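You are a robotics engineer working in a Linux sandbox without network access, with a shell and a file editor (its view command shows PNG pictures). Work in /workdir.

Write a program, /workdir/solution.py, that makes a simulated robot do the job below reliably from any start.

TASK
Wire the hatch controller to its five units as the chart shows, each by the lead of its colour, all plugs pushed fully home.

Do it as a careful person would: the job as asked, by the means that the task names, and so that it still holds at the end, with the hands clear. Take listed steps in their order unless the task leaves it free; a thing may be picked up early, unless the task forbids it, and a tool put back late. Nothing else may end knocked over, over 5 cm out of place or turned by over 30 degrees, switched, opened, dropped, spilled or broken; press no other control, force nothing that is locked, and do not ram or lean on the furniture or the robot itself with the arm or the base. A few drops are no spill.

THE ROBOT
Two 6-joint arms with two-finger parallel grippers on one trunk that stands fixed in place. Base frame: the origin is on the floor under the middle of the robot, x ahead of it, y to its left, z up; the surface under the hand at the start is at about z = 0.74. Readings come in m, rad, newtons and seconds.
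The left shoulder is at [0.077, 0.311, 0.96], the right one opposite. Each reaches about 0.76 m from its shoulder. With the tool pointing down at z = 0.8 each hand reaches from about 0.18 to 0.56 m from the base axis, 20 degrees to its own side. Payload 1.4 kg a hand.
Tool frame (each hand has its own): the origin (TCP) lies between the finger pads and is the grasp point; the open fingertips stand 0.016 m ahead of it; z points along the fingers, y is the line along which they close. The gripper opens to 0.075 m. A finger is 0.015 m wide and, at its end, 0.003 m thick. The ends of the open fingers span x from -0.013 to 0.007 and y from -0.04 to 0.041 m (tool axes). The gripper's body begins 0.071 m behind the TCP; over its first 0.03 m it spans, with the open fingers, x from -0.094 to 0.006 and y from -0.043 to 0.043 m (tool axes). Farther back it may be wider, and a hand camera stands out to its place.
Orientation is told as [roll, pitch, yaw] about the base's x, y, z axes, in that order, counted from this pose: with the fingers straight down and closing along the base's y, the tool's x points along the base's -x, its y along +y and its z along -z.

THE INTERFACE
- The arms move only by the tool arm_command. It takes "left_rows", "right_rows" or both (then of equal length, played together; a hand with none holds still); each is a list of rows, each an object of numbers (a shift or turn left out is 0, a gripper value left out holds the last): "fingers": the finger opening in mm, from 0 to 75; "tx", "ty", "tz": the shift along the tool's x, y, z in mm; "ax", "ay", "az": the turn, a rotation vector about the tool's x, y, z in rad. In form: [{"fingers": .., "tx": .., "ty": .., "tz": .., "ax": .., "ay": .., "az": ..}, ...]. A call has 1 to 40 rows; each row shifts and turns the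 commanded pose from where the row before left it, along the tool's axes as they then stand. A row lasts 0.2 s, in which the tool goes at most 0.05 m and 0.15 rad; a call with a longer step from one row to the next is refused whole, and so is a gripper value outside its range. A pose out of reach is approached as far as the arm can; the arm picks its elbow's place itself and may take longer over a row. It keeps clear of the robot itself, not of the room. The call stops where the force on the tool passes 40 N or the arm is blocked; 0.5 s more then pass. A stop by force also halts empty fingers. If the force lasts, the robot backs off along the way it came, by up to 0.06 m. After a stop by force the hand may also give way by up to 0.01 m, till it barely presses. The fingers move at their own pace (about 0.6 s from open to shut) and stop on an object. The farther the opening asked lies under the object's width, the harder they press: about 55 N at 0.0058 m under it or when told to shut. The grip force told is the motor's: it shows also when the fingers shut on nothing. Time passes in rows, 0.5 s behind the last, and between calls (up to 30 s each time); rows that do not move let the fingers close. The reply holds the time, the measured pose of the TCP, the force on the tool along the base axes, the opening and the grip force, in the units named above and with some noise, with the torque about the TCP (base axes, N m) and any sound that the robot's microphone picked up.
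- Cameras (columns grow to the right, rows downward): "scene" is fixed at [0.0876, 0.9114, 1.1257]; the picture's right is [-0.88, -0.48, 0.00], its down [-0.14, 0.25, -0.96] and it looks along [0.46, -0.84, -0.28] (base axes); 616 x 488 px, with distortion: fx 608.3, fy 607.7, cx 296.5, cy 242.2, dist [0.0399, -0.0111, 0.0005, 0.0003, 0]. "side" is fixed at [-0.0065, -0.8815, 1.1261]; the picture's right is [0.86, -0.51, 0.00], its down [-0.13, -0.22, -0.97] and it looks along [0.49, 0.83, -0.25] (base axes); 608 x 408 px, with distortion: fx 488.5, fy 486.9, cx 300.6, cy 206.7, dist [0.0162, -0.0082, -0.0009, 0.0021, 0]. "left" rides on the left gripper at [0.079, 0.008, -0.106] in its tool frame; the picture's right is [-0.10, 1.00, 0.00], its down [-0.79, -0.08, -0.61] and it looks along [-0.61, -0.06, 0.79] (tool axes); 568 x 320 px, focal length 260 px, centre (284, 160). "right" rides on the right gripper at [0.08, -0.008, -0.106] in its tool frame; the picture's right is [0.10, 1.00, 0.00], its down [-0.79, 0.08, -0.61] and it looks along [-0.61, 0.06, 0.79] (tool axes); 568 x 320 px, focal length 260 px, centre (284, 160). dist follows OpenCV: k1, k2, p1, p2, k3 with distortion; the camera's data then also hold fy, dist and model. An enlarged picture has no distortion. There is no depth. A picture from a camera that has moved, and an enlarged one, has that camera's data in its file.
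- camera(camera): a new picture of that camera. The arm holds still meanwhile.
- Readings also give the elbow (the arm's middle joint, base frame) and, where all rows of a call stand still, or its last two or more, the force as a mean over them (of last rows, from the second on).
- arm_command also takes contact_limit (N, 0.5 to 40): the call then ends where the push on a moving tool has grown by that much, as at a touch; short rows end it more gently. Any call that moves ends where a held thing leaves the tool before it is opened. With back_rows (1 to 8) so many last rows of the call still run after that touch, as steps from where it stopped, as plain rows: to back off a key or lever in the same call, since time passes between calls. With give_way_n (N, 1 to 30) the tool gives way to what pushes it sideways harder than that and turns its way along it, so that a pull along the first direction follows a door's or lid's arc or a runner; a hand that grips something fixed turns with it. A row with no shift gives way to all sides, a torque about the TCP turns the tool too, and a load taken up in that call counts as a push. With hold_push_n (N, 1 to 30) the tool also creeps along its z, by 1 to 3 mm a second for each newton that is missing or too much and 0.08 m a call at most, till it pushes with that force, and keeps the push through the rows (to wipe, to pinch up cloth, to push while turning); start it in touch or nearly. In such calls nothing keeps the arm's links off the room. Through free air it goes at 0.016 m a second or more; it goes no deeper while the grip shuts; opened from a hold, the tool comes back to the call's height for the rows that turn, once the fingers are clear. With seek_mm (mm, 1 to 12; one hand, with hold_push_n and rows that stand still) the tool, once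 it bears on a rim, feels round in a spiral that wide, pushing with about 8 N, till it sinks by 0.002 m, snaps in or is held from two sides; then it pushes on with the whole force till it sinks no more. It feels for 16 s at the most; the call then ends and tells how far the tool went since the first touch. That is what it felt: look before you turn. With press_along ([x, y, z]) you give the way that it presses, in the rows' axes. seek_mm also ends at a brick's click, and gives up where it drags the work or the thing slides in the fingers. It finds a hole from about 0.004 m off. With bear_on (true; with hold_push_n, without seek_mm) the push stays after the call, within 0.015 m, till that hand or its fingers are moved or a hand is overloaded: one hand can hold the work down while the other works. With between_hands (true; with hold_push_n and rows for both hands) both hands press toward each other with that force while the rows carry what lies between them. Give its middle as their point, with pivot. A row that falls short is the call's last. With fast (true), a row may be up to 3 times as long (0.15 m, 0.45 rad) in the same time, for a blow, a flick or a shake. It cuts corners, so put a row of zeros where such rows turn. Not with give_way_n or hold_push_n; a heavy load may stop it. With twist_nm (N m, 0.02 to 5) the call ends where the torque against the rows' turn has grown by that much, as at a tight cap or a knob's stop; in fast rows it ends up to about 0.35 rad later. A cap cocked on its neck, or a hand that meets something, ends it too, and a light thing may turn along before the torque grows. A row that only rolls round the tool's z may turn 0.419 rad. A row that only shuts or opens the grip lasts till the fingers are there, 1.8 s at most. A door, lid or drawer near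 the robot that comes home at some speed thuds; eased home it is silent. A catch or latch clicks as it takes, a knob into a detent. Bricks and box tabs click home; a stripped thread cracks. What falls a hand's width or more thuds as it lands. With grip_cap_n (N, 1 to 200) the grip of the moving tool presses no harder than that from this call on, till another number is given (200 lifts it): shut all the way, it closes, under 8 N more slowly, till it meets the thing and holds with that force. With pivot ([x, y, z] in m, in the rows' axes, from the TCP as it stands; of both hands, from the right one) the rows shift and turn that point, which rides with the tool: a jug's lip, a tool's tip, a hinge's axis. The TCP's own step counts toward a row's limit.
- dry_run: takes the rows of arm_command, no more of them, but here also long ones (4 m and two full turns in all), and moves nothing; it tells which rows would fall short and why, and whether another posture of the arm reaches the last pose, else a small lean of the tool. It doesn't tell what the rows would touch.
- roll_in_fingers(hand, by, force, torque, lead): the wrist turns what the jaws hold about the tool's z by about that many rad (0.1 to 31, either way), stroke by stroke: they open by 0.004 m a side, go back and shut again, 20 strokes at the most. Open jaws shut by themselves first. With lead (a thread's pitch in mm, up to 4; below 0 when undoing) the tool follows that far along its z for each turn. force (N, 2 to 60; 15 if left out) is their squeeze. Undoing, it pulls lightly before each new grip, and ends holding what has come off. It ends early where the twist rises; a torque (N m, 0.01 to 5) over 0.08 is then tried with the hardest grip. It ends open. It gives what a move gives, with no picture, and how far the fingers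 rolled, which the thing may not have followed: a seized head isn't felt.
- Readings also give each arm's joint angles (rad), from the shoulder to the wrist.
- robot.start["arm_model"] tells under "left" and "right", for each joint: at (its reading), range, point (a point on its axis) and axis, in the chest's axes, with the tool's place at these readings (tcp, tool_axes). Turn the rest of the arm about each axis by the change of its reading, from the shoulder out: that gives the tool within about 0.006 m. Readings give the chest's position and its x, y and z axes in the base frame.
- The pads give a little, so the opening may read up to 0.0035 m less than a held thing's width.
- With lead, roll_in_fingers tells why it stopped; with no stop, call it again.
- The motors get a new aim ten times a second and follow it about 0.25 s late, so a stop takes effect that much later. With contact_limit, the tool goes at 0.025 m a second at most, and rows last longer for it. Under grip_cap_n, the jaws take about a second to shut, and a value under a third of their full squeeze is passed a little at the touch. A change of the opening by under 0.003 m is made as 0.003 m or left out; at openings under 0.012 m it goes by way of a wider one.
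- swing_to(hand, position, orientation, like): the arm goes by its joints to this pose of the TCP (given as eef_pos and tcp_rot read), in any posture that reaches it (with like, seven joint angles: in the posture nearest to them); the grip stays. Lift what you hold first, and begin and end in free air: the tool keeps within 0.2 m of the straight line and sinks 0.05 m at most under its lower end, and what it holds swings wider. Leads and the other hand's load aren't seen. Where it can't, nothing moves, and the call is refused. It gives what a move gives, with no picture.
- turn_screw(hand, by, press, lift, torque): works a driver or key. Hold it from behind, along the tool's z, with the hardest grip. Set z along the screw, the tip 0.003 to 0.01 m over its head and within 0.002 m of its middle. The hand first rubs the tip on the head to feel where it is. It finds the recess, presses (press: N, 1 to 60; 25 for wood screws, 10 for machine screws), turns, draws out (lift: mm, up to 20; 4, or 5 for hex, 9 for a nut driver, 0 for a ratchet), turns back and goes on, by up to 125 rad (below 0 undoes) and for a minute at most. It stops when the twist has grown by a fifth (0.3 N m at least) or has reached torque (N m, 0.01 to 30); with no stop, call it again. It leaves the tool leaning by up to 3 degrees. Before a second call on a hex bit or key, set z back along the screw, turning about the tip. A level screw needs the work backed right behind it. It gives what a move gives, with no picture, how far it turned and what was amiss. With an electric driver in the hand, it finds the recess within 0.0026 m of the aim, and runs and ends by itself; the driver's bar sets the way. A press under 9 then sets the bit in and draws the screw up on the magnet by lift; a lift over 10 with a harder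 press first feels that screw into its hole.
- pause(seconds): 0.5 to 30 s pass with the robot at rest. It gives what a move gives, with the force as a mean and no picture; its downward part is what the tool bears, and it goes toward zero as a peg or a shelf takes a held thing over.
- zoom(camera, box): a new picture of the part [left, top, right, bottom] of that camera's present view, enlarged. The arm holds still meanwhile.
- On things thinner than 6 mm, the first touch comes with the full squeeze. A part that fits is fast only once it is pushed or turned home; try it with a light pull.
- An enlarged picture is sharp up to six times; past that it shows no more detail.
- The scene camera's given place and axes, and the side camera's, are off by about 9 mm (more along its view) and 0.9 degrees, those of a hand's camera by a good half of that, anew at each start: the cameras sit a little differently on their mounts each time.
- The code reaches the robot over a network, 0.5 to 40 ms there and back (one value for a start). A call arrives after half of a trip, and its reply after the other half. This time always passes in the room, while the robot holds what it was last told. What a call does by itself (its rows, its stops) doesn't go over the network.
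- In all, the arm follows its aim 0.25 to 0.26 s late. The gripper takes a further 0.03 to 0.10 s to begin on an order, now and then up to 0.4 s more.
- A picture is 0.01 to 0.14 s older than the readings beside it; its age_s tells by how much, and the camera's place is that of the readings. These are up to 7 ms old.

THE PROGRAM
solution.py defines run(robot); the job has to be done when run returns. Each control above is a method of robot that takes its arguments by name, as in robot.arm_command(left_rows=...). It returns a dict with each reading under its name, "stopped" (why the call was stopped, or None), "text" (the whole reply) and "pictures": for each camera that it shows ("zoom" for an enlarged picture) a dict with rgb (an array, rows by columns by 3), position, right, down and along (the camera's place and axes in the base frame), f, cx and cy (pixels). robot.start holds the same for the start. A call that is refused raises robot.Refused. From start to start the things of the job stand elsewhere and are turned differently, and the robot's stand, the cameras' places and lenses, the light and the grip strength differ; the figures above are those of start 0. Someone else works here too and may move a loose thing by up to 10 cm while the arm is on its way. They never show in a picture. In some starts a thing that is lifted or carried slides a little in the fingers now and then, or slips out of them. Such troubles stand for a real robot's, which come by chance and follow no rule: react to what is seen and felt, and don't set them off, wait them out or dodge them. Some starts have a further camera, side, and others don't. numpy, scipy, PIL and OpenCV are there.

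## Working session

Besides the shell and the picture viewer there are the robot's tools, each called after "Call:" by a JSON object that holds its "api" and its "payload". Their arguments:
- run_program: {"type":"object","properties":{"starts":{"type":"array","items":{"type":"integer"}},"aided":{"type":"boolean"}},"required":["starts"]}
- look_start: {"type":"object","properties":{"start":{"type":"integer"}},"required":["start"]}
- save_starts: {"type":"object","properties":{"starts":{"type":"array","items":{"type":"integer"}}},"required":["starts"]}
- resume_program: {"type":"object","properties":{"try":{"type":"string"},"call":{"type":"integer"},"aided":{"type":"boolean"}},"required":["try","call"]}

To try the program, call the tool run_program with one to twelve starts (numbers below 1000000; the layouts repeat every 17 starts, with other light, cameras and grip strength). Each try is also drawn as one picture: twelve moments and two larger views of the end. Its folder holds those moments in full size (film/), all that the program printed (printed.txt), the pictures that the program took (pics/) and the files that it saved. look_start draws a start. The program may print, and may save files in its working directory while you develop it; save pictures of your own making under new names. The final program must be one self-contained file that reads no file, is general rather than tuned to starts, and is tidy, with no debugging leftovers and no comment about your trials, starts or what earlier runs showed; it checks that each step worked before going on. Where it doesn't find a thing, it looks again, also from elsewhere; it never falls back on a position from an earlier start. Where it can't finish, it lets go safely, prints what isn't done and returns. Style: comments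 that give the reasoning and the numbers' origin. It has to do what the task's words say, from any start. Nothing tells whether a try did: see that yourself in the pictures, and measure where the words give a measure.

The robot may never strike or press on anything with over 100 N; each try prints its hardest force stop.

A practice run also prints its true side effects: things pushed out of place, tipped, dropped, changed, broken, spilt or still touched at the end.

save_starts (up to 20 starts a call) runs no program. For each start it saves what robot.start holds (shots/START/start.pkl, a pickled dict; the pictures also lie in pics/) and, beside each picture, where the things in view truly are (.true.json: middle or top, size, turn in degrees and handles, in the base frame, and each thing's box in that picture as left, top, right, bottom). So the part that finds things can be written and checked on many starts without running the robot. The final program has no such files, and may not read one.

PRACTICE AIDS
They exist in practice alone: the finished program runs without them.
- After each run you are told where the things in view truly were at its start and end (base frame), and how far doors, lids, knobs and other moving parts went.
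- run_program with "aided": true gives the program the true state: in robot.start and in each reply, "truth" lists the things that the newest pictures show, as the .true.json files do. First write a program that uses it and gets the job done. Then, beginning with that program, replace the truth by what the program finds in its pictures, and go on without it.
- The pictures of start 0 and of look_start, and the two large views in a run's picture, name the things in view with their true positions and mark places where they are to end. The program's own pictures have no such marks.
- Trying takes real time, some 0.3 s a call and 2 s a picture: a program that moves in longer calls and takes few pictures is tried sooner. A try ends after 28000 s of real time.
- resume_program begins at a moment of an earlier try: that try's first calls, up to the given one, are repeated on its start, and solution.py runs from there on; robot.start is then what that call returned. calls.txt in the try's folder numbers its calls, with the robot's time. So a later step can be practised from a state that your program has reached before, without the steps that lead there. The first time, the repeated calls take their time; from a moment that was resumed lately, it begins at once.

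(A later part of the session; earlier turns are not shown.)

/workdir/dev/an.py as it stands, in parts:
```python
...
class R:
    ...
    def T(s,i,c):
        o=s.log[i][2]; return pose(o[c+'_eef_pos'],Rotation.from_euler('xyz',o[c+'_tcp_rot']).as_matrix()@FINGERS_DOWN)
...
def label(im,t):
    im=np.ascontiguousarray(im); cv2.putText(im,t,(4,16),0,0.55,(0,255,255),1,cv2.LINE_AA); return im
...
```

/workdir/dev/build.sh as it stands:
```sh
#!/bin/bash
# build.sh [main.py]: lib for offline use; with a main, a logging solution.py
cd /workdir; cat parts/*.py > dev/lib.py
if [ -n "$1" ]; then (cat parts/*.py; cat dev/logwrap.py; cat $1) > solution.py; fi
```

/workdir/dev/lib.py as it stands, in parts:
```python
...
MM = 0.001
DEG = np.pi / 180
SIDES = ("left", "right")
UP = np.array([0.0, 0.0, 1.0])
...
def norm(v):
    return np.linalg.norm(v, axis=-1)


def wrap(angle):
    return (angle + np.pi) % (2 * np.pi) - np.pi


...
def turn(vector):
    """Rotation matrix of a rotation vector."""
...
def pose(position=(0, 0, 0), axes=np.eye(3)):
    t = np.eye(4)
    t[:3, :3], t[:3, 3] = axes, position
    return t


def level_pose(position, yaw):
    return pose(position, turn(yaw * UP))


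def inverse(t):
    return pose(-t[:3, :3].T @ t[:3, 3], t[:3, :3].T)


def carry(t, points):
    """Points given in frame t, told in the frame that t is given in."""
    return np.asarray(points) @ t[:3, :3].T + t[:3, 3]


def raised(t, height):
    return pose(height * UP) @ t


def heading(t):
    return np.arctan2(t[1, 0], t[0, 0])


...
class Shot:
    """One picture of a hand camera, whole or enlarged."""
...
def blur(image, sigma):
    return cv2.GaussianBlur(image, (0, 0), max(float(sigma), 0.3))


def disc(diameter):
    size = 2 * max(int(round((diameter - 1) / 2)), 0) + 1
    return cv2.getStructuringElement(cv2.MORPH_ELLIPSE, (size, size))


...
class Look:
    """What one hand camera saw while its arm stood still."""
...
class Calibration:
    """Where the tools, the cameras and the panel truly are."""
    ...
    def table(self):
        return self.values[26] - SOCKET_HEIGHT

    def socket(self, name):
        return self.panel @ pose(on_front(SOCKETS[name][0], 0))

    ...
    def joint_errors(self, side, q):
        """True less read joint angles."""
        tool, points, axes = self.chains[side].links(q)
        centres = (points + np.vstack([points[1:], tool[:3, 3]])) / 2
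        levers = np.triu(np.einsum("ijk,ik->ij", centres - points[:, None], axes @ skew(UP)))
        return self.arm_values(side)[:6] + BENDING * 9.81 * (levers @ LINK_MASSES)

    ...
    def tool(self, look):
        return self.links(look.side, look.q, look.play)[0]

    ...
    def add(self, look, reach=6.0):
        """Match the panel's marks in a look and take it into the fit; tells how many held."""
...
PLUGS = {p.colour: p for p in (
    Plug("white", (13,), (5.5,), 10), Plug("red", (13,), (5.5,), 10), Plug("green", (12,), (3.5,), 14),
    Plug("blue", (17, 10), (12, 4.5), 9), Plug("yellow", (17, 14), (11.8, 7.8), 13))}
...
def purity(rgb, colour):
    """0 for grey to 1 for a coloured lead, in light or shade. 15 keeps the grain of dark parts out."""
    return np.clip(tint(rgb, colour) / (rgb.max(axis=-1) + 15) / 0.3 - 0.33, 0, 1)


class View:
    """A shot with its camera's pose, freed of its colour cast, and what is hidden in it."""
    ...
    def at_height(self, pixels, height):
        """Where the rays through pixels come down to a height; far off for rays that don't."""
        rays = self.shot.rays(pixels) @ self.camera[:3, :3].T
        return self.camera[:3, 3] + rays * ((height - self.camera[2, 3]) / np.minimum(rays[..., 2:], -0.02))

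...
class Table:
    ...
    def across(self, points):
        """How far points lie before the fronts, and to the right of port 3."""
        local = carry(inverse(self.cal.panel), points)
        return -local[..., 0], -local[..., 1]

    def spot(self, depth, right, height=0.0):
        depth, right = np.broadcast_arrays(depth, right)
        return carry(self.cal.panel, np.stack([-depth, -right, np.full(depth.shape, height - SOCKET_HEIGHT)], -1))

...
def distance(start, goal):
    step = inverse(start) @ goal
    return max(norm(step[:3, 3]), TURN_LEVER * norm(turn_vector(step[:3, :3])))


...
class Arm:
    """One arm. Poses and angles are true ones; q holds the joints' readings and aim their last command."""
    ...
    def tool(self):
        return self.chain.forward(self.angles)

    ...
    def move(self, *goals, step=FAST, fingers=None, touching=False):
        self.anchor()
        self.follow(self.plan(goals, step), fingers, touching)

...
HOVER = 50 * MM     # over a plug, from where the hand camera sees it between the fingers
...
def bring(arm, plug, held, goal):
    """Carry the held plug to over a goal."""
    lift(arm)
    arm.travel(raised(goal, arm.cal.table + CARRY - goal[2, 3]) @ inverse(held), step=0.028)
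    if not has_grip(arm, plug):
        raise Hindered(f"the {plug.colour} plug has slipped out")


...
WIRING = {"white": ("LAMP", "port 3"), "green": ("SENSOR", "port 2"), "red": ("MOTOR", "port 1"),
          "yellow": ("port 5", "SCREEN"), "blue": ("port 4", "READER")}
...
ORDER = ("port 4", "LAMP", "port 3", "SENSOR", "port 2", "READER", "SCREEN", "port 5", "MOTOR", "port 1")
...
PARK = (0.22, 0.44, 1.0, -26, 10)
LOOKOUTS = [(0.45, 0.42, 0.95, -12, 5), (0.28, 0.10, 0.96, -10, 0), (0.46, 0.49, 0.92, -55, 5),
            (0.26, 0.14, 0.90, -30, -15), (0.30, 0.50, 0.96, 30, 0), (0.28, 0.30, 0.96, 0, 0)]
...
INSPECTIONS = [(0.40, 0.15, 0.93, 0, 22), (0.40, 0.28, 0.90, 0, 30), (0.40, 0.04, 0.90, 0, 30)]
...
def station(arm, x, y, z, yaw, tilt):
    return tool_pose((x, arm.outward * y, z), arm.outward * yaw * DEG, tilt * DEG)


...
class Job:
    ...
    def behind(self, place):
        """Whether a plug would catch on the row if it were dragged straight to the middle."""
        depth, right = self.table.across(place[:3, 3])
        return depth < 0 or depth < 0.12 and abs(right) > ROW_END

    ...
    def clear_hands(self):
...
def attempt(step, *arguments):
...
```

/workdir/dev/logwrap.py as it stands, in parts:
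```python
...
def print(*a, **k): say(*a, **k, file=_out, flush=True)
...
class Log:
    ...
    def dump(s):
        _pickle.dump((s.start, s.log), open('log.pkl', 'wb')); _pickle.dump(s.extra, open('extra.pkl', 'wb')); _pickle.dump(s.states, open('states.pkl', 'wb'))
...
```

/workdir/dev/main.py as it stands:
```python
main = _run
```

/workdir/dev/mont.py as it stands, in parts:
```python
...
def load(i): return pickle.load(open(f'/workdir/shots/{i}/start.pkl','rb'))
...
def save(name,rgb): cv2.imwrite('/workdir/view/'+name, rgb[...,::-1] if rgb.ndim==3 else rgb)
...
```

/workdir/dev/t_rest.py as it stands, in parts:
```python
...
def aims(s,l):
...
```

```bash
cd /workdir && cat > dev/mock.py <<'EOF'
from an import *
import json
PF='/workdir/dev/panels.pkl'
if not os.path.exists(PF):
    P={}
    for st in range(17):
        s=pickle.load(open(f'/workdir/shots/{st}/start.pkl','rb')); cal=Calibration(s); n=[]
        for side in SIDES:
            k=Look(side,cal.chains[side].home,0.075); k.shots=[Shot(s['pictures'][side])]
        P[st]=None
def things(st):
    seen={}
    for f in glob.glob(f'/workdir/shots/{st}/pics/*.true.json'):
        for t in json.load(open(f))['things']: seen[(t['name'],tuple(t['centre']))]=t
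    return list(seen.values())
class Fake:
    class Refused(Exception): pass
    def __init__(s,st): s.start=pickle.load(open(f'/workdir/shots/{st}/start.pkl','rb'))
def where(job, T): return '(d%d u%d %d°)' % (*(np.array(job.table.across(carry(T, (-0.014, 0, 0)))) / MM), heading(T) / DEG)
def show(h): return '%s%d' % ('B' if h.backward else 'F', round(h.tilt / DEG))
def simulate(st,panel,seed=0):
    rng=np.random.default_rng(seed); out=[]
    job=Job(Fake(st)); job.cal.values[24:28]=panel; T=job.table
    P={c:[level_pose(np.r_[t['centre'][:2],0.74+p.height/2],(t['yaw']+90)*DEG)@pose(-p.middle) for t in things(st) if t['name']==c+' plug'] for c,p in PLUGS.items()}
    cur={}
    def tr(*a,**k):
        if a[0]=='SHIFT': out.append('S:%s%s %s>%s%s'%(a[1][0],a[2][0],a[3],a[5],a[7]))
        if a[0]=='PLUG': out.append('P:%s%s'%(a[2][0],a[3][0]))
    lib.trace=tr; lib.where=where; lib.show=show; lib.print=lambda s:out.append('!!'+s[12:])
    def send(arm,aims,fingers=None):
        arm.aim=aims[-1]
        if fingers is not None: arm.opening=fingers or (cur['plug'].width-MM if cur and arm.tool[2,3]<0.78 else 0)
    def follow(arm,path,fingers=None,touching=False):
        if min(map(arm.room_to_robot,path))<-0.01: out.append('!!body')
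        if np.abs(np.diff(path,axis=0)).max()>0.4: out.append('!!jump')
        cur['rows']=cur.get('rows',0)+len(path)
        arm.q=path[-1]-arm.cal.joint_errors(arm.side,path[-1]); send(arm,[arm.q],fingers)
    Arm.send=send; Arm.follow=follow; Arm.learn=lambda *a:0; Arm.look_at_panel=lambda *a:None
    def close(arm,plug,exp): cur.update(plug=plug,i=int(np.argmin([distance(p,exp) for p in P[plug.colour]]))); return exp
    lib.look_closely=close
    job.find=lambda plug,count:list(P[plug.colour])
    def drag(plug,to,length):
        for j,m in enumerate(P[plug.colour]):
            v=m[:3,3]-to; v[2]=0
            if norm(v)>length: m[:2,3]=(to+v*length/norm(v))[:2]
            if norm(v)>0.01:
                eq=-160*DEG*np.clip(-v[1],-0.4,0.4); m[:3,:3]=turn(UP*(eq+np.clip(wrap(heading(m)-eq),-0.5,0.5)))
    def lay(arm,plug,held,goal):
        _lay(arm,plug,held,goal); L=P[plug.colour]; L.pop(cur['i'])
        if L and job.behind(L[0]): L[0][:3,3]=T.spot(0.17,T.across(goal[:3,3])[1]+np.sign(T.across(L[0][:3,3])[1])*0.38,plug.height/2)
        drag(plug,goal[:3,3],0.44)
        m=L[0] if L else job.cal.socket([n for n in WIRING[plug.colour] if n in T.home][0])
        eq=160*DEG*np.clip((goal-m)[1,3],-0.36,0.36)
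        L.append(level_pose(carry(goal,plug.middle),eq+np.clip(wrap(heading(goal)-eq),-0.5,0.5)*rng.uniform())@pose(-plug.middle))
    lib.lay_down=lay
    def plug_in(arm,plug,held,name):
        S=job.cal.socket(name); bring(arm,plug,held,S@pose((-plug.nose-0.03,0,0))); arm.move(S@pose((-plug.nose-0.03,0,0))@inverse(held),S@inverse(held))
        arm.opening=0.03; arm.move(raised(arm.tool,HOVER)); P[plug.colour].pop(cur['i']); drag(plug,carry(S,(-0.038,0,0)),0.41); T.home.add(name)
    lib.plug_in=plug_in
    for a in job.arms: a.move(station(a,*PARK))
    for name in ORDER:
        for _ in range(4):
            if name not in T.home: attempt(job.advance,name); job.clear_hands()
    for a in job.arms:
        for p in LOOKOUTS+INSPECTIONS: attempt(a.travel,station(a,*p)); attempt(job.park,a)
    return len(T.home),out,cur['rows']
_lay=lib.lay_down
EOF
sed -i '/^PF=/,/^        P\[st\]=None/d' dev/mock.py
dev/py <<'EOF'
c=pickle.load(open('/workdir/dev/cals.pkl','rb'))
print({k:(v[0] if isinstance(v,tuple) else v).values[24:28].round(3) for k,v in c.items()} if isinstance(c,dict) else type(c))
EOF
grep -H panel runs/011*/out.txt | cut -c1-90
```

```text
<class 'list'>
runs/011_start0/out.txt:  68    44    panel [506.38  14.83 774.42] 1.79 chart 24.00 dict_k
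runs/011_start10/out.txt:  68    45    panel [444.78  59.09 773.93] 1.21 chart 3.00 dict_k
runs/011_start3/out.txt:  72    45    panel [465.19 -48.64 772.17] -0.13 chart 3.00 dict_k
runs/011_start7/out.txt:  85    61    panel [457.5  -13.98 773.51] -1.92 chart -57.00 dict
```

```bash
cd /workdir && dev/py <<'EOF'
# rough panel poses of all layouts from the start pictures
P={}
for st in range(17):
    s=pickle.load(open(f'/workdir/shots/{st}/start.pkl','rb')); best=(-1,)
    import json
    for cam in ('scene','side','left','right'):
        if cam not in s['pictures']: continue
        p=s['pictures'][cam]; rgb=blur(p['rgb'].astype(np.float32),0.7); sh=Shot(p)
        C=pose(p['position'],np.column_stack([p['right'],p['down'],p['along']]))
        m=cv2.morphologyEx((purity(rgb,'blue')>0.9).astype(np.uint8),cv2.MORPH_OPEN,disc(5))
        n,l,stt,cen=cv2.connectedComponentsWithStats(m)
        for i in range(1,n):
            q=View(sh,C,None,0.74).at_height(cen[i],0.74+0.083); a=stt[i,4]*(norm(q-C[:3,3])/sh.f/MM)**2
            if 0.42<q[0]<0.6 and 0.15<q[1]<0.45 and 700<a<4000 and stt[i,4]*(3 if cam in('scene','side') else 1)>best[0]: best=(stt[i,4]*(3 if cam in('scene','side') else 1),q,cam)
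    P[st]=np.r_[best[1][0]-0.024,best[1][1]-0.3,0.778,0] if best[0]>0 else None
    print(st,None if P[st] is None else (P[st][:2].round(3).tolist(),best[2]),end='; ')
pickle.dump(P,open('/workdir/dev/panels.pkl','wb'))
EOF
```

```text
0 ([0.508, 0.01], 'scene'); 1 ([0.429, 0.129], 'side'); 2 ([0.466, -0.04], 'scene'); 3 ([0.431, -0.036], 'side'); 4 ([0.493, 0.013], 'scene'); 5 ([0.452, 0.002], 'scene'); 6 ([0.496, 0.009], 'scene'); 7 ([0.467, 0.019], 'scene'); 8 ([0.443, 0.056], 'scene'); 9 ([0.449, 0.101], 'scene'); 10 ([0.445, 0.076], 'scene'); 11 ([0.44, 0.0], 'side'); 12 ([0.492, 0.077], 'scene'); 13 ([0.487, 0.017], 'side'); 14 ([0.517, -0.001], 'scene'); 15 ([0.441, -0.086], 'side'); 16 ([0.499, 0.016], 'scene'); 
```

```bash
cd /workdir && time dev/py <<'EOF'
from mock import *
P=pickle.load(open('/workdir/dev/panels.pkl','rb'))
P[1][0]=0.47;P[3][0]=0.465;P[11][0]=0.47;P[13][0]=0.51;P[15][0]=0.46
pickle.dump(P,open('/workdir/dev/panels.pkl','wb'))
for st in range(17):
    n,out,rows=simulate(st,P[st])
    print(st,n,rows,' '.join(o if st in (0,9,15) or o[0]=='!' else o.split()[0] for o in out)[:900])
EOF
```

```text
0 10 1613 S:br (d100 u32 3°)>(d90 u95 0°)F10 P:br P:wl P:wl S:gr (d136 u212 14°)>(d120 u-219 59°)F35 P:gl P:gl P:br S:yl (d-125 u-427 174°)>(d150 u125 40°)B28 P:yr P:yr S:rr (d-142 u365 -151°)>(d150 u-84 -40°)B28 P:rl P:rl
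1 8 1267 S:bl P:bl P:wl P:wl S:gl P:gl P:gl P:br !! the yellow plug lies where no hand can take it. !! the yellow plug lies where no hand can take it. !! the yellow plug lies where no hand can take it. !! the yellow plug lies where no hand can take it. !! the yellow plug lies where no hand can take it. !! the yellow plug lies where no hand can take it. !! the yellow plug lies where no hand can take it. !! the yellow plug lies where no hand can take it. S:rr P:rl P:rl
2 10 1613 P:br P:wl P:wl S:gr P:gl S:gr P:gr P:br S:yl P:yr P:yr S:rr P:rl P:rl
3 10 1610 S:br P:br P:wl P:wl S:gr P:gl P:gl P:br S:yl P:yr P:yr S:rr P:rl P:rl
4 10 1563 P:br P:wl S:wl P:wl P:gl P:gl P:br S:yl P:yr P:yr S:rr P:rl P:rl
5 10 1640 S:bl P:br P:wl P:wl S:gr P:gl P:gl P:br S:yl P:yr P:yr S:rr P:rl P:rl
6 10 1531 P:br P:wl P:wl S:gr P:gl P:gl P:br S:yl P:yr P:yr S:rr P:rl P:rl
7 10 1465 P:br P:wl P:wl P:gl P:gl P:br S:yl P:yr P:yr S:rr P:rl P:rl
8 10 1575 S:bl P:bl P:wl P:wl P:gl P:gl P:br S:yl P:yl P:yr S:rr P:rl P:rl
9 10 1491 P:bl P:wl P:wl P:gl P:gl P:br S:yl (d-185 u-349 -179°)>(d105 u155 -130°)B28 P:yl P:yl S:rr (d-82 u485 166°)>(d90 u125 -30°)B0 P:rl P:rl
10 10 1495 P:bl P:wl P:wl P:gl P:gl P:br S:yl P:yl P:yr S:rr P:rl P:rl
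11 10 1610 P:br P:wl P:wl S:gl P:gl S:gr P:gl P:br S:yl P:yr P:yr S:rr P:rl P:rl
12 10 1548 S:bl P:bl P:wl P:wl P:gl P:gl P:br S:yl P:yr P:yl S:rr P:rl P:rl
13 10 1632 S:br P:br P:wl P:wl S:gr P:gl P:gl P:br S:yl P:yr P:yr S:rr P:rl P:rl
14 10 1532 S:br P:br P:wl P:wl P:gl P:gl P:br S:yl P:yr P:yr S:rr P:rl P:rl
15 10 1528 P:br P:wl P:wr S:gr (d124 u241 37°)>(d105 u-204 29°)F10 P:gl P:gr P:br S:yl (d-138 u-390 160°)>(d105 u95 80°)B28 P:yr P:yr S:rr (d26 u480 155°)>(d105 u-129 119°)B10 P:rl P:rr
16 10 1555 S:bl P:br P:wl P:wl P:gl P:gl P:br S:yl P:yr P:yr S:rr P:rl P:rl
real	0m59.093s
user	0m58.277s
sys	0m1.008s
```

```bash
cd /workdir && dev/build.sh dev/main.py; dev/py <<'EOF'
s=pickle.load(open(f'/workdir/shots/1/start.pkl','rb'))
ims=[label((s['pictures']['left']['rgb'][::-1,::-1]*1.3).clip(0,255).astype(np.uint8),'1')]
for cam in ('scene','side'):
    p=s['pictures'][cam]; c=np.array([0.58,0.42,0.76])-p['position']; v=np.array([c@p['right'],c@p['down']])/(c@p['along'])*p['f']+(p['cx'],p['cy'])
    ims.append(cv2.getRectSubPix((p['rgb']*1.4).clip(0,255).astype(np.uint8),(300,320),tuple(map(float,v))))
save('a.png',np.hstack(ims))
EOF
```

```text
(no output)
```

View /workdir/view/a.png

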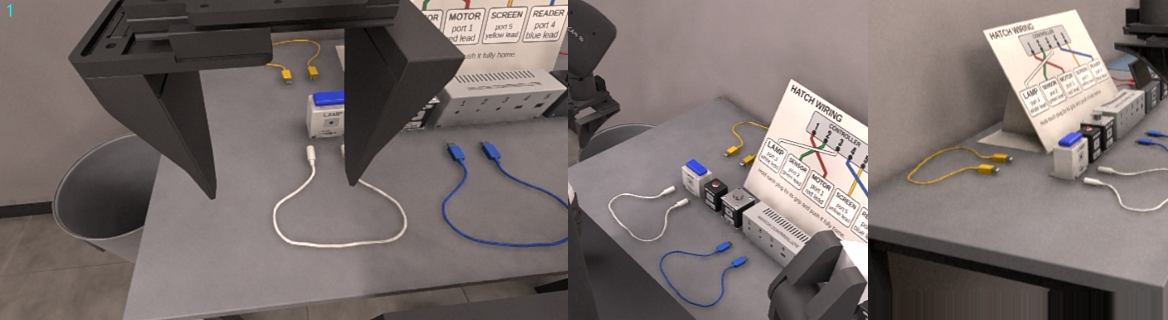

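Call:
{"api": "run_program", "payload": {"starts": [0,1,11,15], "aided": true}}

```text
start 0: the program ran to its end; ended at 694 s after 1002 calls; force stops 0; side effects: none; picture: runs/013_start0/film.png
truly, at the start (base frame, m): red lead middle [0.741, -0.307, 0.743]; red plug middle [0.621, -0.303, 0.746], turned 119.0 degrees; red plug middle [0.65, -0.356, 0.746], turned 119.0 degrees; green lead middle [0.275, -0.258, 0.742]; green plug middle [0.371, -0.203, 0.746], turned -75.0 degrees; green plug middle [0.386, -0.26, 0.746], turned -75.0 degrees; white lead middle [0.287, 0.197, 0.742]; white plug middle [0.376, 0.253, 0.746], turned -75.0 degrees; white plug middle [0.395, 0.197, 0.746], turned -74.0 degrees; yellow lead middle [0.736, 0.397, 0.743]; yellow plug middle [0.633, 0.437, 0.747], turned 84.0 degrees; yellow plug middle [0.627, 0.378, 0.747], turned 84.0 degrees; blue lead middle [0.299, 0.0, 0.742]; blue plug middle [0.399, 0.035, 0.745], turned -84.0 degrees; blue plug middle [0.407, -0.023, 0.745], turned -87.0 degrees
truly, at the end (base frame, m): red lead middle [0.741, -0.307, 0.743]; red plug middle [0.621, -0.303, 0.746], turned 119.0 degrees; red plug middle [0.65, -0.356, 0.746], turned 119.0 degrees; green lead middle [0.381, 0.125, 0.754]; green plug middle [0.492, 0.222, 0.778], turned -90.0 degrees; green plug middle [0.492, 0.038, 0.778], turned -90.0 degrees; white lead middle [0.39, 0.139, 0.753]; white plug middle [0.49, 0.3, 0.778], turned -90.0 degrees; white plug middle [0.49, 0.0, 0.778], turned -90.0 degrees; yellow lead middle [0.36, -0.211, 0.752]; yellow plug middle [0.358, -0.14, 0.752], turned -167.0 degrees; yellow plug middle [0.491, -0.18, 0.777], turned 90.0 degrees; blue lead middle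 [0.385, -0.166, 0.753]; blue plug middle [0.489, -0.038, 0.778], turned -90.0 degrees; blue plug middle [0.489, -0.295, 0.778], turned -90.0 degrees
EXC

start 1: the program ran to its end; ended at 143 s after 323 calls; force stops 0; side effects: none; picture: runs/013_start1/film.png
truly, at the start (base frame, m): red lead middle [0.698, -0.294, 0.743]; red plug middle [0.588, -0.293, 0.746], turned 105.0 degrees; red plug middle [0.604, -0.351, 0.746], turned 105.0 degrees; green lead middle [0.218, -0.071, 0.74]; green plug middle [0.326, -0.049, 0.746], turned -94.0 degrees; green plug middle [0.323, -0.108, 0.746], turned -94.0 degrees; white lead middle [0.307, 0.417, 0.743]; white plug middle [0.414, 0.44, 0.746], turned -94.0 degrees; white plug middle [0.41, 0.38, 0.746], turned -94.0 degrees; yellow lead middle [0.742, 0.451, 0.743]; yellow plug middle [0.637, 0.457, 0.747], turned 96.0 degrees; yellow plug middle [0.643, 0.397, 0.747], turned 96.0 degrees; blue lead middle [0.282, 0.171, 0.742]; blue plug middle [0.388, 0.195, 0.745], turned -94.0 degrees; blue plug middle [0.385, 0.135, 0.745], turned -94.0 degrees
truly, at the end (base frame, m): red lead middle [0.698, -0.294, 0.743]; red plug middle [0.588, -0.293, 0.746], turned 105.0 degrees; red plug middle [0.604, -0.351, 0.746], turned 105.0 degrees; green lead middle [0.218, -0.071, 0.741]; green plug middle [0.326, -0.048, 0.746], turned -94.0 degrees; green plug middle [0.323, -0.108, 0.746], turned -94.0 degrees; white lead middle [0.323, 0.396, 0.749]; white plug middle [0.44, 0.4, 0.778], turned -89.0 degrees; white plug middle [0.409, 0.379, 0.747], turned -90.0 degrees; yellow lead middle [0.742, 0.451, 0.743]; yellow plug middle [0.637, 0.457, 0.747], turned 96.0 degrees; yellow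 plug middle [0.643, 0.397, 0.747], turned 96.0 degrees; blue lead middle [0.298, 0.06, 0.75]; blue plug middle [0.439, 0.062, 0.778], turned -90.0 degrees; blue plug middle [0.364, 0.007, 0.745], turned -107.0 degrees
EXC

start 11: the program ran to its end; ended at 156 s after 296 calls; force stops 0; side effects: none; picture: runs/013_start11/film.png
truly, at the start (base frame, m): red lead middle [0.559, -0.415, 0.743]; red plug middle [0.451, -0.402, 0.746], turned 99.0 degrees; red plug middle [0.46, -0.461, 0.746], turned 99.0 degrees; green lead middle [0.15, -0.187, 0.714]; green plug middle [0.249, -0.147, 0.747], turned -86.0 degrees; green plug middle [0.254, -0.208, 0.746], turned -86.0 degrees; white lead middle [0.301, 0.16, 0.743]; white plug middle [0.409, 0.189, 0.746], turned -90.0 degrees; white plug middle [0.405, 0.126, 0.746], turned -93.0 degrees; yellow lead middle [0.719, 0.285, 0.743]; yellow plug middle [0.63, 0.351, 0.747], turned 69.0 degrees; yellow plug middle [0.608, 0.295, 0.747], turned 69.0 degrees; blue lead middle [0.296, -0.033, 0.742]; blue plug middle [0.403, -0.018, 0.745], turned -97.0 degrees; blue plug middle [0.392, -0.076, 0.745], turned -99.0 degrees; wiring chart middle [0.672, -0.093, 0.873], turned -88.0 degrees
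truly, at the end (base frame, m): red lead middle [0.559, -0.415, 0.743]; red plug middle [0.451, -0.402, 0.746], turned 99.0 degrees; red plug middle [0.46, -0.461, 0.746], turned 99.0 degrees; green lead middle [0.15, -0.187, 0.714]; green plug middle [0.249, -0.147, 0.747], turned -86.0 degrees; green plug middle [0.254, -0.208, 0.746], turned -86.0 degrees; white lead middle [0.339, 0.152, 0.754]; white plug middle [0.44, 0.3, 0.778], turned -90.0 degrees; white plug middle [0.44, 0.0, 0.778], turned -90.0 degrees; yellow lead middle [0.719, 0.285, 0.743]; yellow plug middle [0.63, 0.351, 0.747], turned 69.0 degrees; yellow plug middle [0.608, 0.295, 0.747], turned 69.0 degrees; blue lead middle [0.314, -0.043, 0.748]; blue plug middle [0.44, -0.038, 0.778], turned -90.0 degrees; blue plug middle [0.392, -0.076, 0.745], turned -98.0 degrees
EXC

start 15: the program ran to its end; ended at 602 s after 870 calls; force stops 0; side effects: none; picture: runs/013_start15/film.png
truly, at the start (base frame, m): red lead middle [0.542, -0.585, 0.743]; red plug middle [0.46, -0.513, 0.746], turned 65.0 degrees; red plug middle [0.434, -0.567, 0.746], turned 65.0 degrees; green lead middle [0.269, -0.417, 0.742]; green plug middle [0.336, -0.328, 0.746], turned -53.0 degrees; green plug middle [0.372, -0.376, 0.746], turned -53.0 degrees; white lead middle [0.253, 0.165, 0.743]; white plug middle [0.358, 0.135, 0.746], turned -122.0 degrees; white plug middle [0.327, 0.084, 0.746], turned -122.0 degrees; yellow lead middle [0.689, 0.24, 0.743]; yellow plug middle [0.599, 0.304, 0.747], turned 70.0 degrees; yellow plug middle [0.578, 0.248, 0.747], turned 70.0 degrees; blue lead middle [0.267, -0.136, 0.742]; blue plug middle [0.375, -0.13, 0.745], turned -103.0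 degrees; blue plug middle [0.362, -0.189, 0.745], turned -103.0 degrees; wiring chart middle [0.662, -0.133, 0.873], turned -92.0 degrees
truly, at the end (base frame, m): red lead middle [0.542, -0.585, 0.743]; red plug middle [0.46, -0.513, 0.746], turned 65.0 degrees; red plug middle [0.434, -0.567, 0.746], turned 65.0 degrees; green lead middle [0.331, 0.026, 0.754]; green plug middle [0.442, 0.122, 0.778], turned -90.0 degrees; green plug middle [0.442, -0.062, 0.778], turned -90.0 degrees; white lead middle [0.339, 0.046, 0.753]; white plug middle [0.44, 0.2, 0.778], turned -89.0 degrees; white plug middle [0.44, -0.1, 0.778], turned -90.0 degrees; yellow lead middle [0.312, -0.306, 0.753]; yellow plug middle [0.291, -0.216, 0.75], turned -22.0 degrees; yellow plug middle [0.441, -0.28, 0.778], turned 90.0 degrees; blue lead middle [0.34, -0.264, 0.755]; blue plug middle [0.439, -0.138, 0.778], turned -90.0 degrees; blue plug middle [0.439, -0.395, 0.778], turned -90.0 degrees
EXC
```

```bash
cd /workdir; ls; ls dev dev/parts 2>/dev/null; wc -l dev/parts/* 
```

```text
dev
parts
pics
runs
shots
solution.py
start0
view
dev:
an.py
base0.py
body.pkl
build.sh
cals.pkl
ed.py
exp1.py
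exp2.py
exp3.py
exp4.py
exp_common.py
kfit.py
kfit0.pkl
kfit12.pkl
kfit13.pkl
kfit16.pkl
kin.py
lib.py
logwrap.py
main.py
mock.py
mont.py
panels.pkl
parts_011
py
rowtex.py
rowtex2.py
s.sh
sfm.py
t_block.py
t_cal.py
t_edge.py
t_find.py
t_k.py
t_mask.py
t_rest.py
t_shape.py
tex.npy
```

```bash
cd /workdir; wc -l parts/*; cat parts/00_head* parts/10_geometry* parts/45_table*
```

```text
   17 parts/00_head.py
  159 parts/10_geometry.py
  144 parts/20_panel.py
  180 parts/30_calibration.py
   59 parts/35_fingers.py
  243 parts/40_plugs.py
   87 parts/45_table.py
  275 parts/50_arm.py
  154 parts/60_grip.py
  123 parts/70_plugging.py
  311 parts/80_job.py
 1752 total
"""Wire the hatch controller to its five units."""
from collections import namedtuple
from functools import cached_property
from itertools import product

import numpy as np
import cv2
from scipy.spatial.transform import Rotation

MM = 0.001
DEG = np.pi / 180
SIDES = ("left", "right")
UP = np.array([0.0, 0.0, 1.0])


class Hindered(Exception):
    """A step didn't work out. The job then clears the hands, looks again and tries anew."""


# ---------------------------------------------------------------- geometry
# Poses are 4x4 matrices. Lengths are in metres unless a comment says mm.

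FINGERS_DOWN = np.diag([-1.0, 1.0, -1.0])   # tool axes at roll = pitch = yaw = 0


def norm(v):
    return np.linalg.norm(v, axis=-1)


def wrap(angle):
    return (angle + np.pi) % (2 * np.pi) - np.pi


def skew(v):
    """Matrices K with K @ w == cross(v, w), for one vector or many."""
    v = np.asarray(v, float)
    k = np.zeros(v.shape[:-1] + (3, 3))
    k[..., 2, 1], k[..., 0, 2], k[..., 1, 0] = v[..., 0], v[..., 1], v[..., 2]
    return k - np.swapaxes(k, -1, -2)


def turn(vector):
    """Rotation matrix of a rotation vector."""
    angle = float(np.sqrt(np.dot(vector, vector)))
    if angle < 1e-12:
        return np.eye(3)
    k = skew(np.asarray(vector) / angle)
    return np.eye(3) + np.sin(angle) * k + (1 - np.cos(angle)) * k @ k


def turn_vector(matrix):
    return Rotation.from_matrix(matrix).as_rotvec()


def pose(position=(0, 0, 0), axes=np.eye(3)):
    t = np.eye(4)
    t[:3, :3], t[:3, 3] = axes, position
    return t


def level_pose(position, yaw):
    return pose(position, turn(yaw * UP))


def inverse(t):
    return pose(-t[:3, :3].T @ t[:3, 3], t[:3, :3].T)


def carry(t, points):
    """Points given in frame t, told in the frame that t is given in."""
    return np.asarray(points) @ t[:3, :3].T + t[:3, 3]


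def raised(t, height):
    return pose(height * UP) @ t


def heading(t):
    return np.arctan2(t[1, 0], t[0, 0])


class Chain:
    """Kinematics of one arm, from the arm_model of the start readings."""

    JOINTS = [0, 1, 3, 4, 5, 6]   # the third of the seven readings is a locked joint

    def __init__(self, start, side):
        model = start["arm_model"][side]
        chest = pose(start["chest position"], np.transpose(start["chest axes"]))
        self.home = np.array(model["at"])[self.JOINTS]
        self.low, self.high = np.array(model["range"])[self.JOINTS].T
        self.points = carry(chest, model["point"])[self.JOINTS]
        axes = np.array(model["axis"])[self.JOINTS] @ chest[:3, :3].T
        self.axes = axes / norm(axes)[:, None]
        self.skews = skew(self.axes)
        tool_axes = turn(turn_vector(np.transpose(model["tool_axes"])))
        self.tool = chest @ pose(model["tcp"], tool_axes)

    def links(self, q):
        """Tool pose, and a point on and the direction of each joint axis."""
        by = (q - self.home)[:, None, None]
        turns = np.eye(3) + np.sin(by) * self.skews + (1 - np.cos(by)) * self.skews @ self.skews
        axes, shift = np.eye(3), np.zeros(3)
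        points, directions = np.empty((6, 3)), np.empty((6, 3))
        for i in range(6):
            points[i], directions[i] = axes @ self.points[i] + shift, axes @ self.axes[i]
            axes = axes @ turns[i]
            shift = points[i] - axes @ self.points[i]
        return pose(shift, axes) @ self.tool, points, directions

    def forward(self, q):
        return self.links(q)[0]

    def solve(self, target, q, limits=(-np.inf, np.inf)):
        """Damped Newton steps from q; gives the angles and how far they miss (m)."""
        lever = 0.3   # weighs a turn as the shift that it gives at a forearm's length
        for _ in range(40):
            tool, points, axes = self.links(q)
            miss = np.r_[target[:3, 3] - tool[:3, 3],
                         lever * turn_vector(target[:3, :3] @ tool[:3, :3].T)]
            if norm(miss) < 1e-5:
                break
            jac = np.vstack([np.cross(axes, tool[:3, 3] - points).T, lever * axes.T])
            step = np.linalg.solve(jac.T @ jac + 1e-4 * np.eye(6), jac.T @ miss)
            moved = np.clip(q + step * min(1.0, 0.5 / np.abs(step).max()), *limits)
            if norm(moved - q) < 1e-5:
                break
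            q = moved
        return q, float(norm(miss))


class Shot:
    """One picture of a hand camera, whole or enlarged."""

    def __init__(self, picture):
        self.rgb = np.asarray(picture["rgb"])
        self.grey = self.rgb.astype(np.float32).mean(axis=2)
        self.f = float(picture["f"])
        # cx, cy count from the picture's corner, array indices from the first pixel's middle.
        self.centre = np.array([picture["cx"], picture["cy"]], float) - 0.5
        self.size = np.array(self.rgb.shape[1::-1])

    def pixels(self, seen):
        """Pixels of points given in the camera's frame."""
        return self.centre + self.f * seen[..., :2] / np.maximum(seen[..., 2:], 1e-3)

    def slopes(self, pixels):
        return (np.asarray(pixels) - self.centre) / self.f

    def rays(self, pixels):
        slopes = self.slopes(pixels)
        rays = np.concatenate([slopes, np.ones_like(slopes[..., :1])], axis=-1)
        return rays / norm(rays)[..., None]

    def shows(self, pixels, margin=2):
        return np.all((pixels >= margin) & (pixels <= self.size - 1 - margin), axis=-1)


def sample(image, pixels):
    """Bilinear samples of an image on a 2-D array of pixel places."""
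    return cv2.remap(image, np.asarray(pixels, np.float32), None, cv2.INTER_LINEAR,
                     borderMode=cv2.BORDER_REPLICATE)


def blur(image, sigma):
    return cv2.GaussianBlur(image, (0, 0), max(float(sigma), 0.3))


def disc(diameter):
    size = 2 * max(int(round((diameter - 1) / 2)), 0) + 1
    return cv2.getStructuringElement(cv2.MORPH_ELLIPSE, (size, size))


def peak_shift(before, at, after):
    """Where the parabola through three samples has its top, counted from the middle one."""
    return 0.5 * (before - after) / np.minimum(before - 2 * at + after, -1e-9)


# ---------------------------------------------------------------- what is on the table

# The equipment as blocks, in mm: from and to what u, from and to how far behind the fronts, height.
BOXES = [(-334, -266, 0, 50, 74), (-330, -270, 8, 40, 88),     # lamp and its lens
         (-244, -200, 0, 44, 72),                              # sensor
         (-179, -121, 0, 58, 70), (-162, -138, 17, 41, 84),    # motor and its shaft
         (-101, 101, 0, 70, 72),                               # controller
         (121, 239, 0, 50, 68), (121, 239, 30, 60, 138),       # screen and its display
         (261, 329, 0, 58, 68)]                                # reader
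ROW_END = 334 * MM
# The chart leans back from its foot, which is this far behind the fronts give or take 20 mm.
CHART_FOOT, CHART_DEPTH, CHART_WIDTH, CHART_HEIGHT = 112, 193, 420, 265


class Table:
    """The obstacles, the plugs that are home, and the views taken since a lead was last moved."""

    def __init__(self, calibration):
        self.cal = calibration
        self.chart = 0.0   # u of its middle
        self.home = set()
        self.views = []
        self.sighting = None   # the pose of the plug that a hand has last looked at closely
        self.phantoms = []     # spots at which a close look found no plug after all

    def across(self, points):
        """How far points lie before the fronts, and to the right of port 3."""
        local = carry(inverse(self.cal.panel), points)
        return -local[..., 0], -local[..., 1]

    def spot(self, depth, right, height=0.0):
        depth, right = np.broadcast_arrays(depth, right)
        return carry(self.cal.panel, np.stack([-depth, -right, np.full(depth.shape, height - SOCKET_HEIGHT)], -1))

    def blocks(self):
        """Lowest and highest corners, in the panel's frame, of the equipment and of stairs round the chart."""
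        stairs = [(self.chart - CHART_WIDTH / 2, self.chart + CHART_WIDTH / 2, CHART_FOOT - 20 + CHART_DEPTH * i / 8,
                   CHART_FOOT + 20 + CHART_DEPTH, CHART_HEIGHT * (i + 1) / 8) for i in range(8)]
        return [np.array([(near, -right, 0), (far, -left, top)]) * MM - SOCKET_HEIGHT * UP
                for left, right, near, far, top in BOXES + stairs]

    def plugged(self):
        """Blocks round the plugs that are home and the stiff first piece of their cables."""
        return [on_front(SOCKETS[name][0], 0) + np.array([(-48, -9, -8), (0, 9, 8)]) * MM for name in self.home]

    def clearance(self, points):
        """How far each point is from the nearest obstacle."""
        local = carry(inverse(self.cal.panel), points)
        return np.min([box_distance(local - (low + high) / 2, (high - low) / 2, 0)
                       for low, high in self.blocks() + self.plugged()], axis=0)

    def view(self, look, shot, blocks=None):
        """A view in which the gripper and the blocks are marked as hidden; by default all obstacles."""
        camera = self.cal.camera(look)
        hidden, panel = np.zeros(shot.grey.shape, np.uint8), inverse(camera) @ self.cal.panel
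        for block in self.blocks() + self.plugged() if blocks is None else blocks:
            points = carry(panel, list(product(*np.linspace(*block, 5).T)))
            if (points[:, 2] > 0.02).any():
                fill_outline(hidden, shot.pixels(points[points[:, 2] > 0.02]))
        hidden = cv2.dilate(hidden, disc(shot.f * 0.008)) | gripper_mask(shot, self.cal.mount(look.side), look.opening)
        return View(shot, camera, hidden, self.cal.table)

    def cables(self, points, colours):
        """Which points have a lead of these colours in every view that shows them."""
        shown, empty = np.zeros(points.shape[:-1], bool), np.zeros(points.shape[:-1], bool)
        for view in self.views:
            pixels = view.pixels(points)
            mask = np.any([view.leads[colour] for colour in colours], axis=0).astype(np.uint8)
            mask = cv2.dilate(mask, disc(view.shot.f * 0.012))   # two views agree to about 0.3 degrees
            shown |= view.clear(pixels)
            empty |= view.clear(pixels) & (view.pick(mask, pixels) == 0)
        return shown & ~empty

    def find_chart(self):
        """The chart's sides are the two steps in brightness that lie its width apart."""
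        step = 3
        u, share = np.meshgrid(np.arange(-360, 361, step), np.linspace(0.1, 0.9, 40))
        points = self.spot(-(CHART_FOOT + CHART_DEPTH * share) * MM, u * MM) + share[..., None] * CHART_HEIGHT * MM * UP
        rise = np.zeros(u.shape[1] - 2)
        for view in self.views:
            pixels = view.pixels(points)
            light, clear = np.log(sample(view.shot.grey, pixels) + 10), view.clear(pixels)
            rise += np.sum(np.clip(light[:, 2:] - light[:, :-2], -0.4, 0.4) * (clear[:, 2:] & clear[:, :-2]), axis=0)
        rise, apart = np.convolve(rise, np.hanning(9), "same"), CHART_WIDTH // step
        self.chart = u[0, 1 + np.argmax(rise[:-apart] - rise[apart:])] + CHART_WIDTH / 2
```

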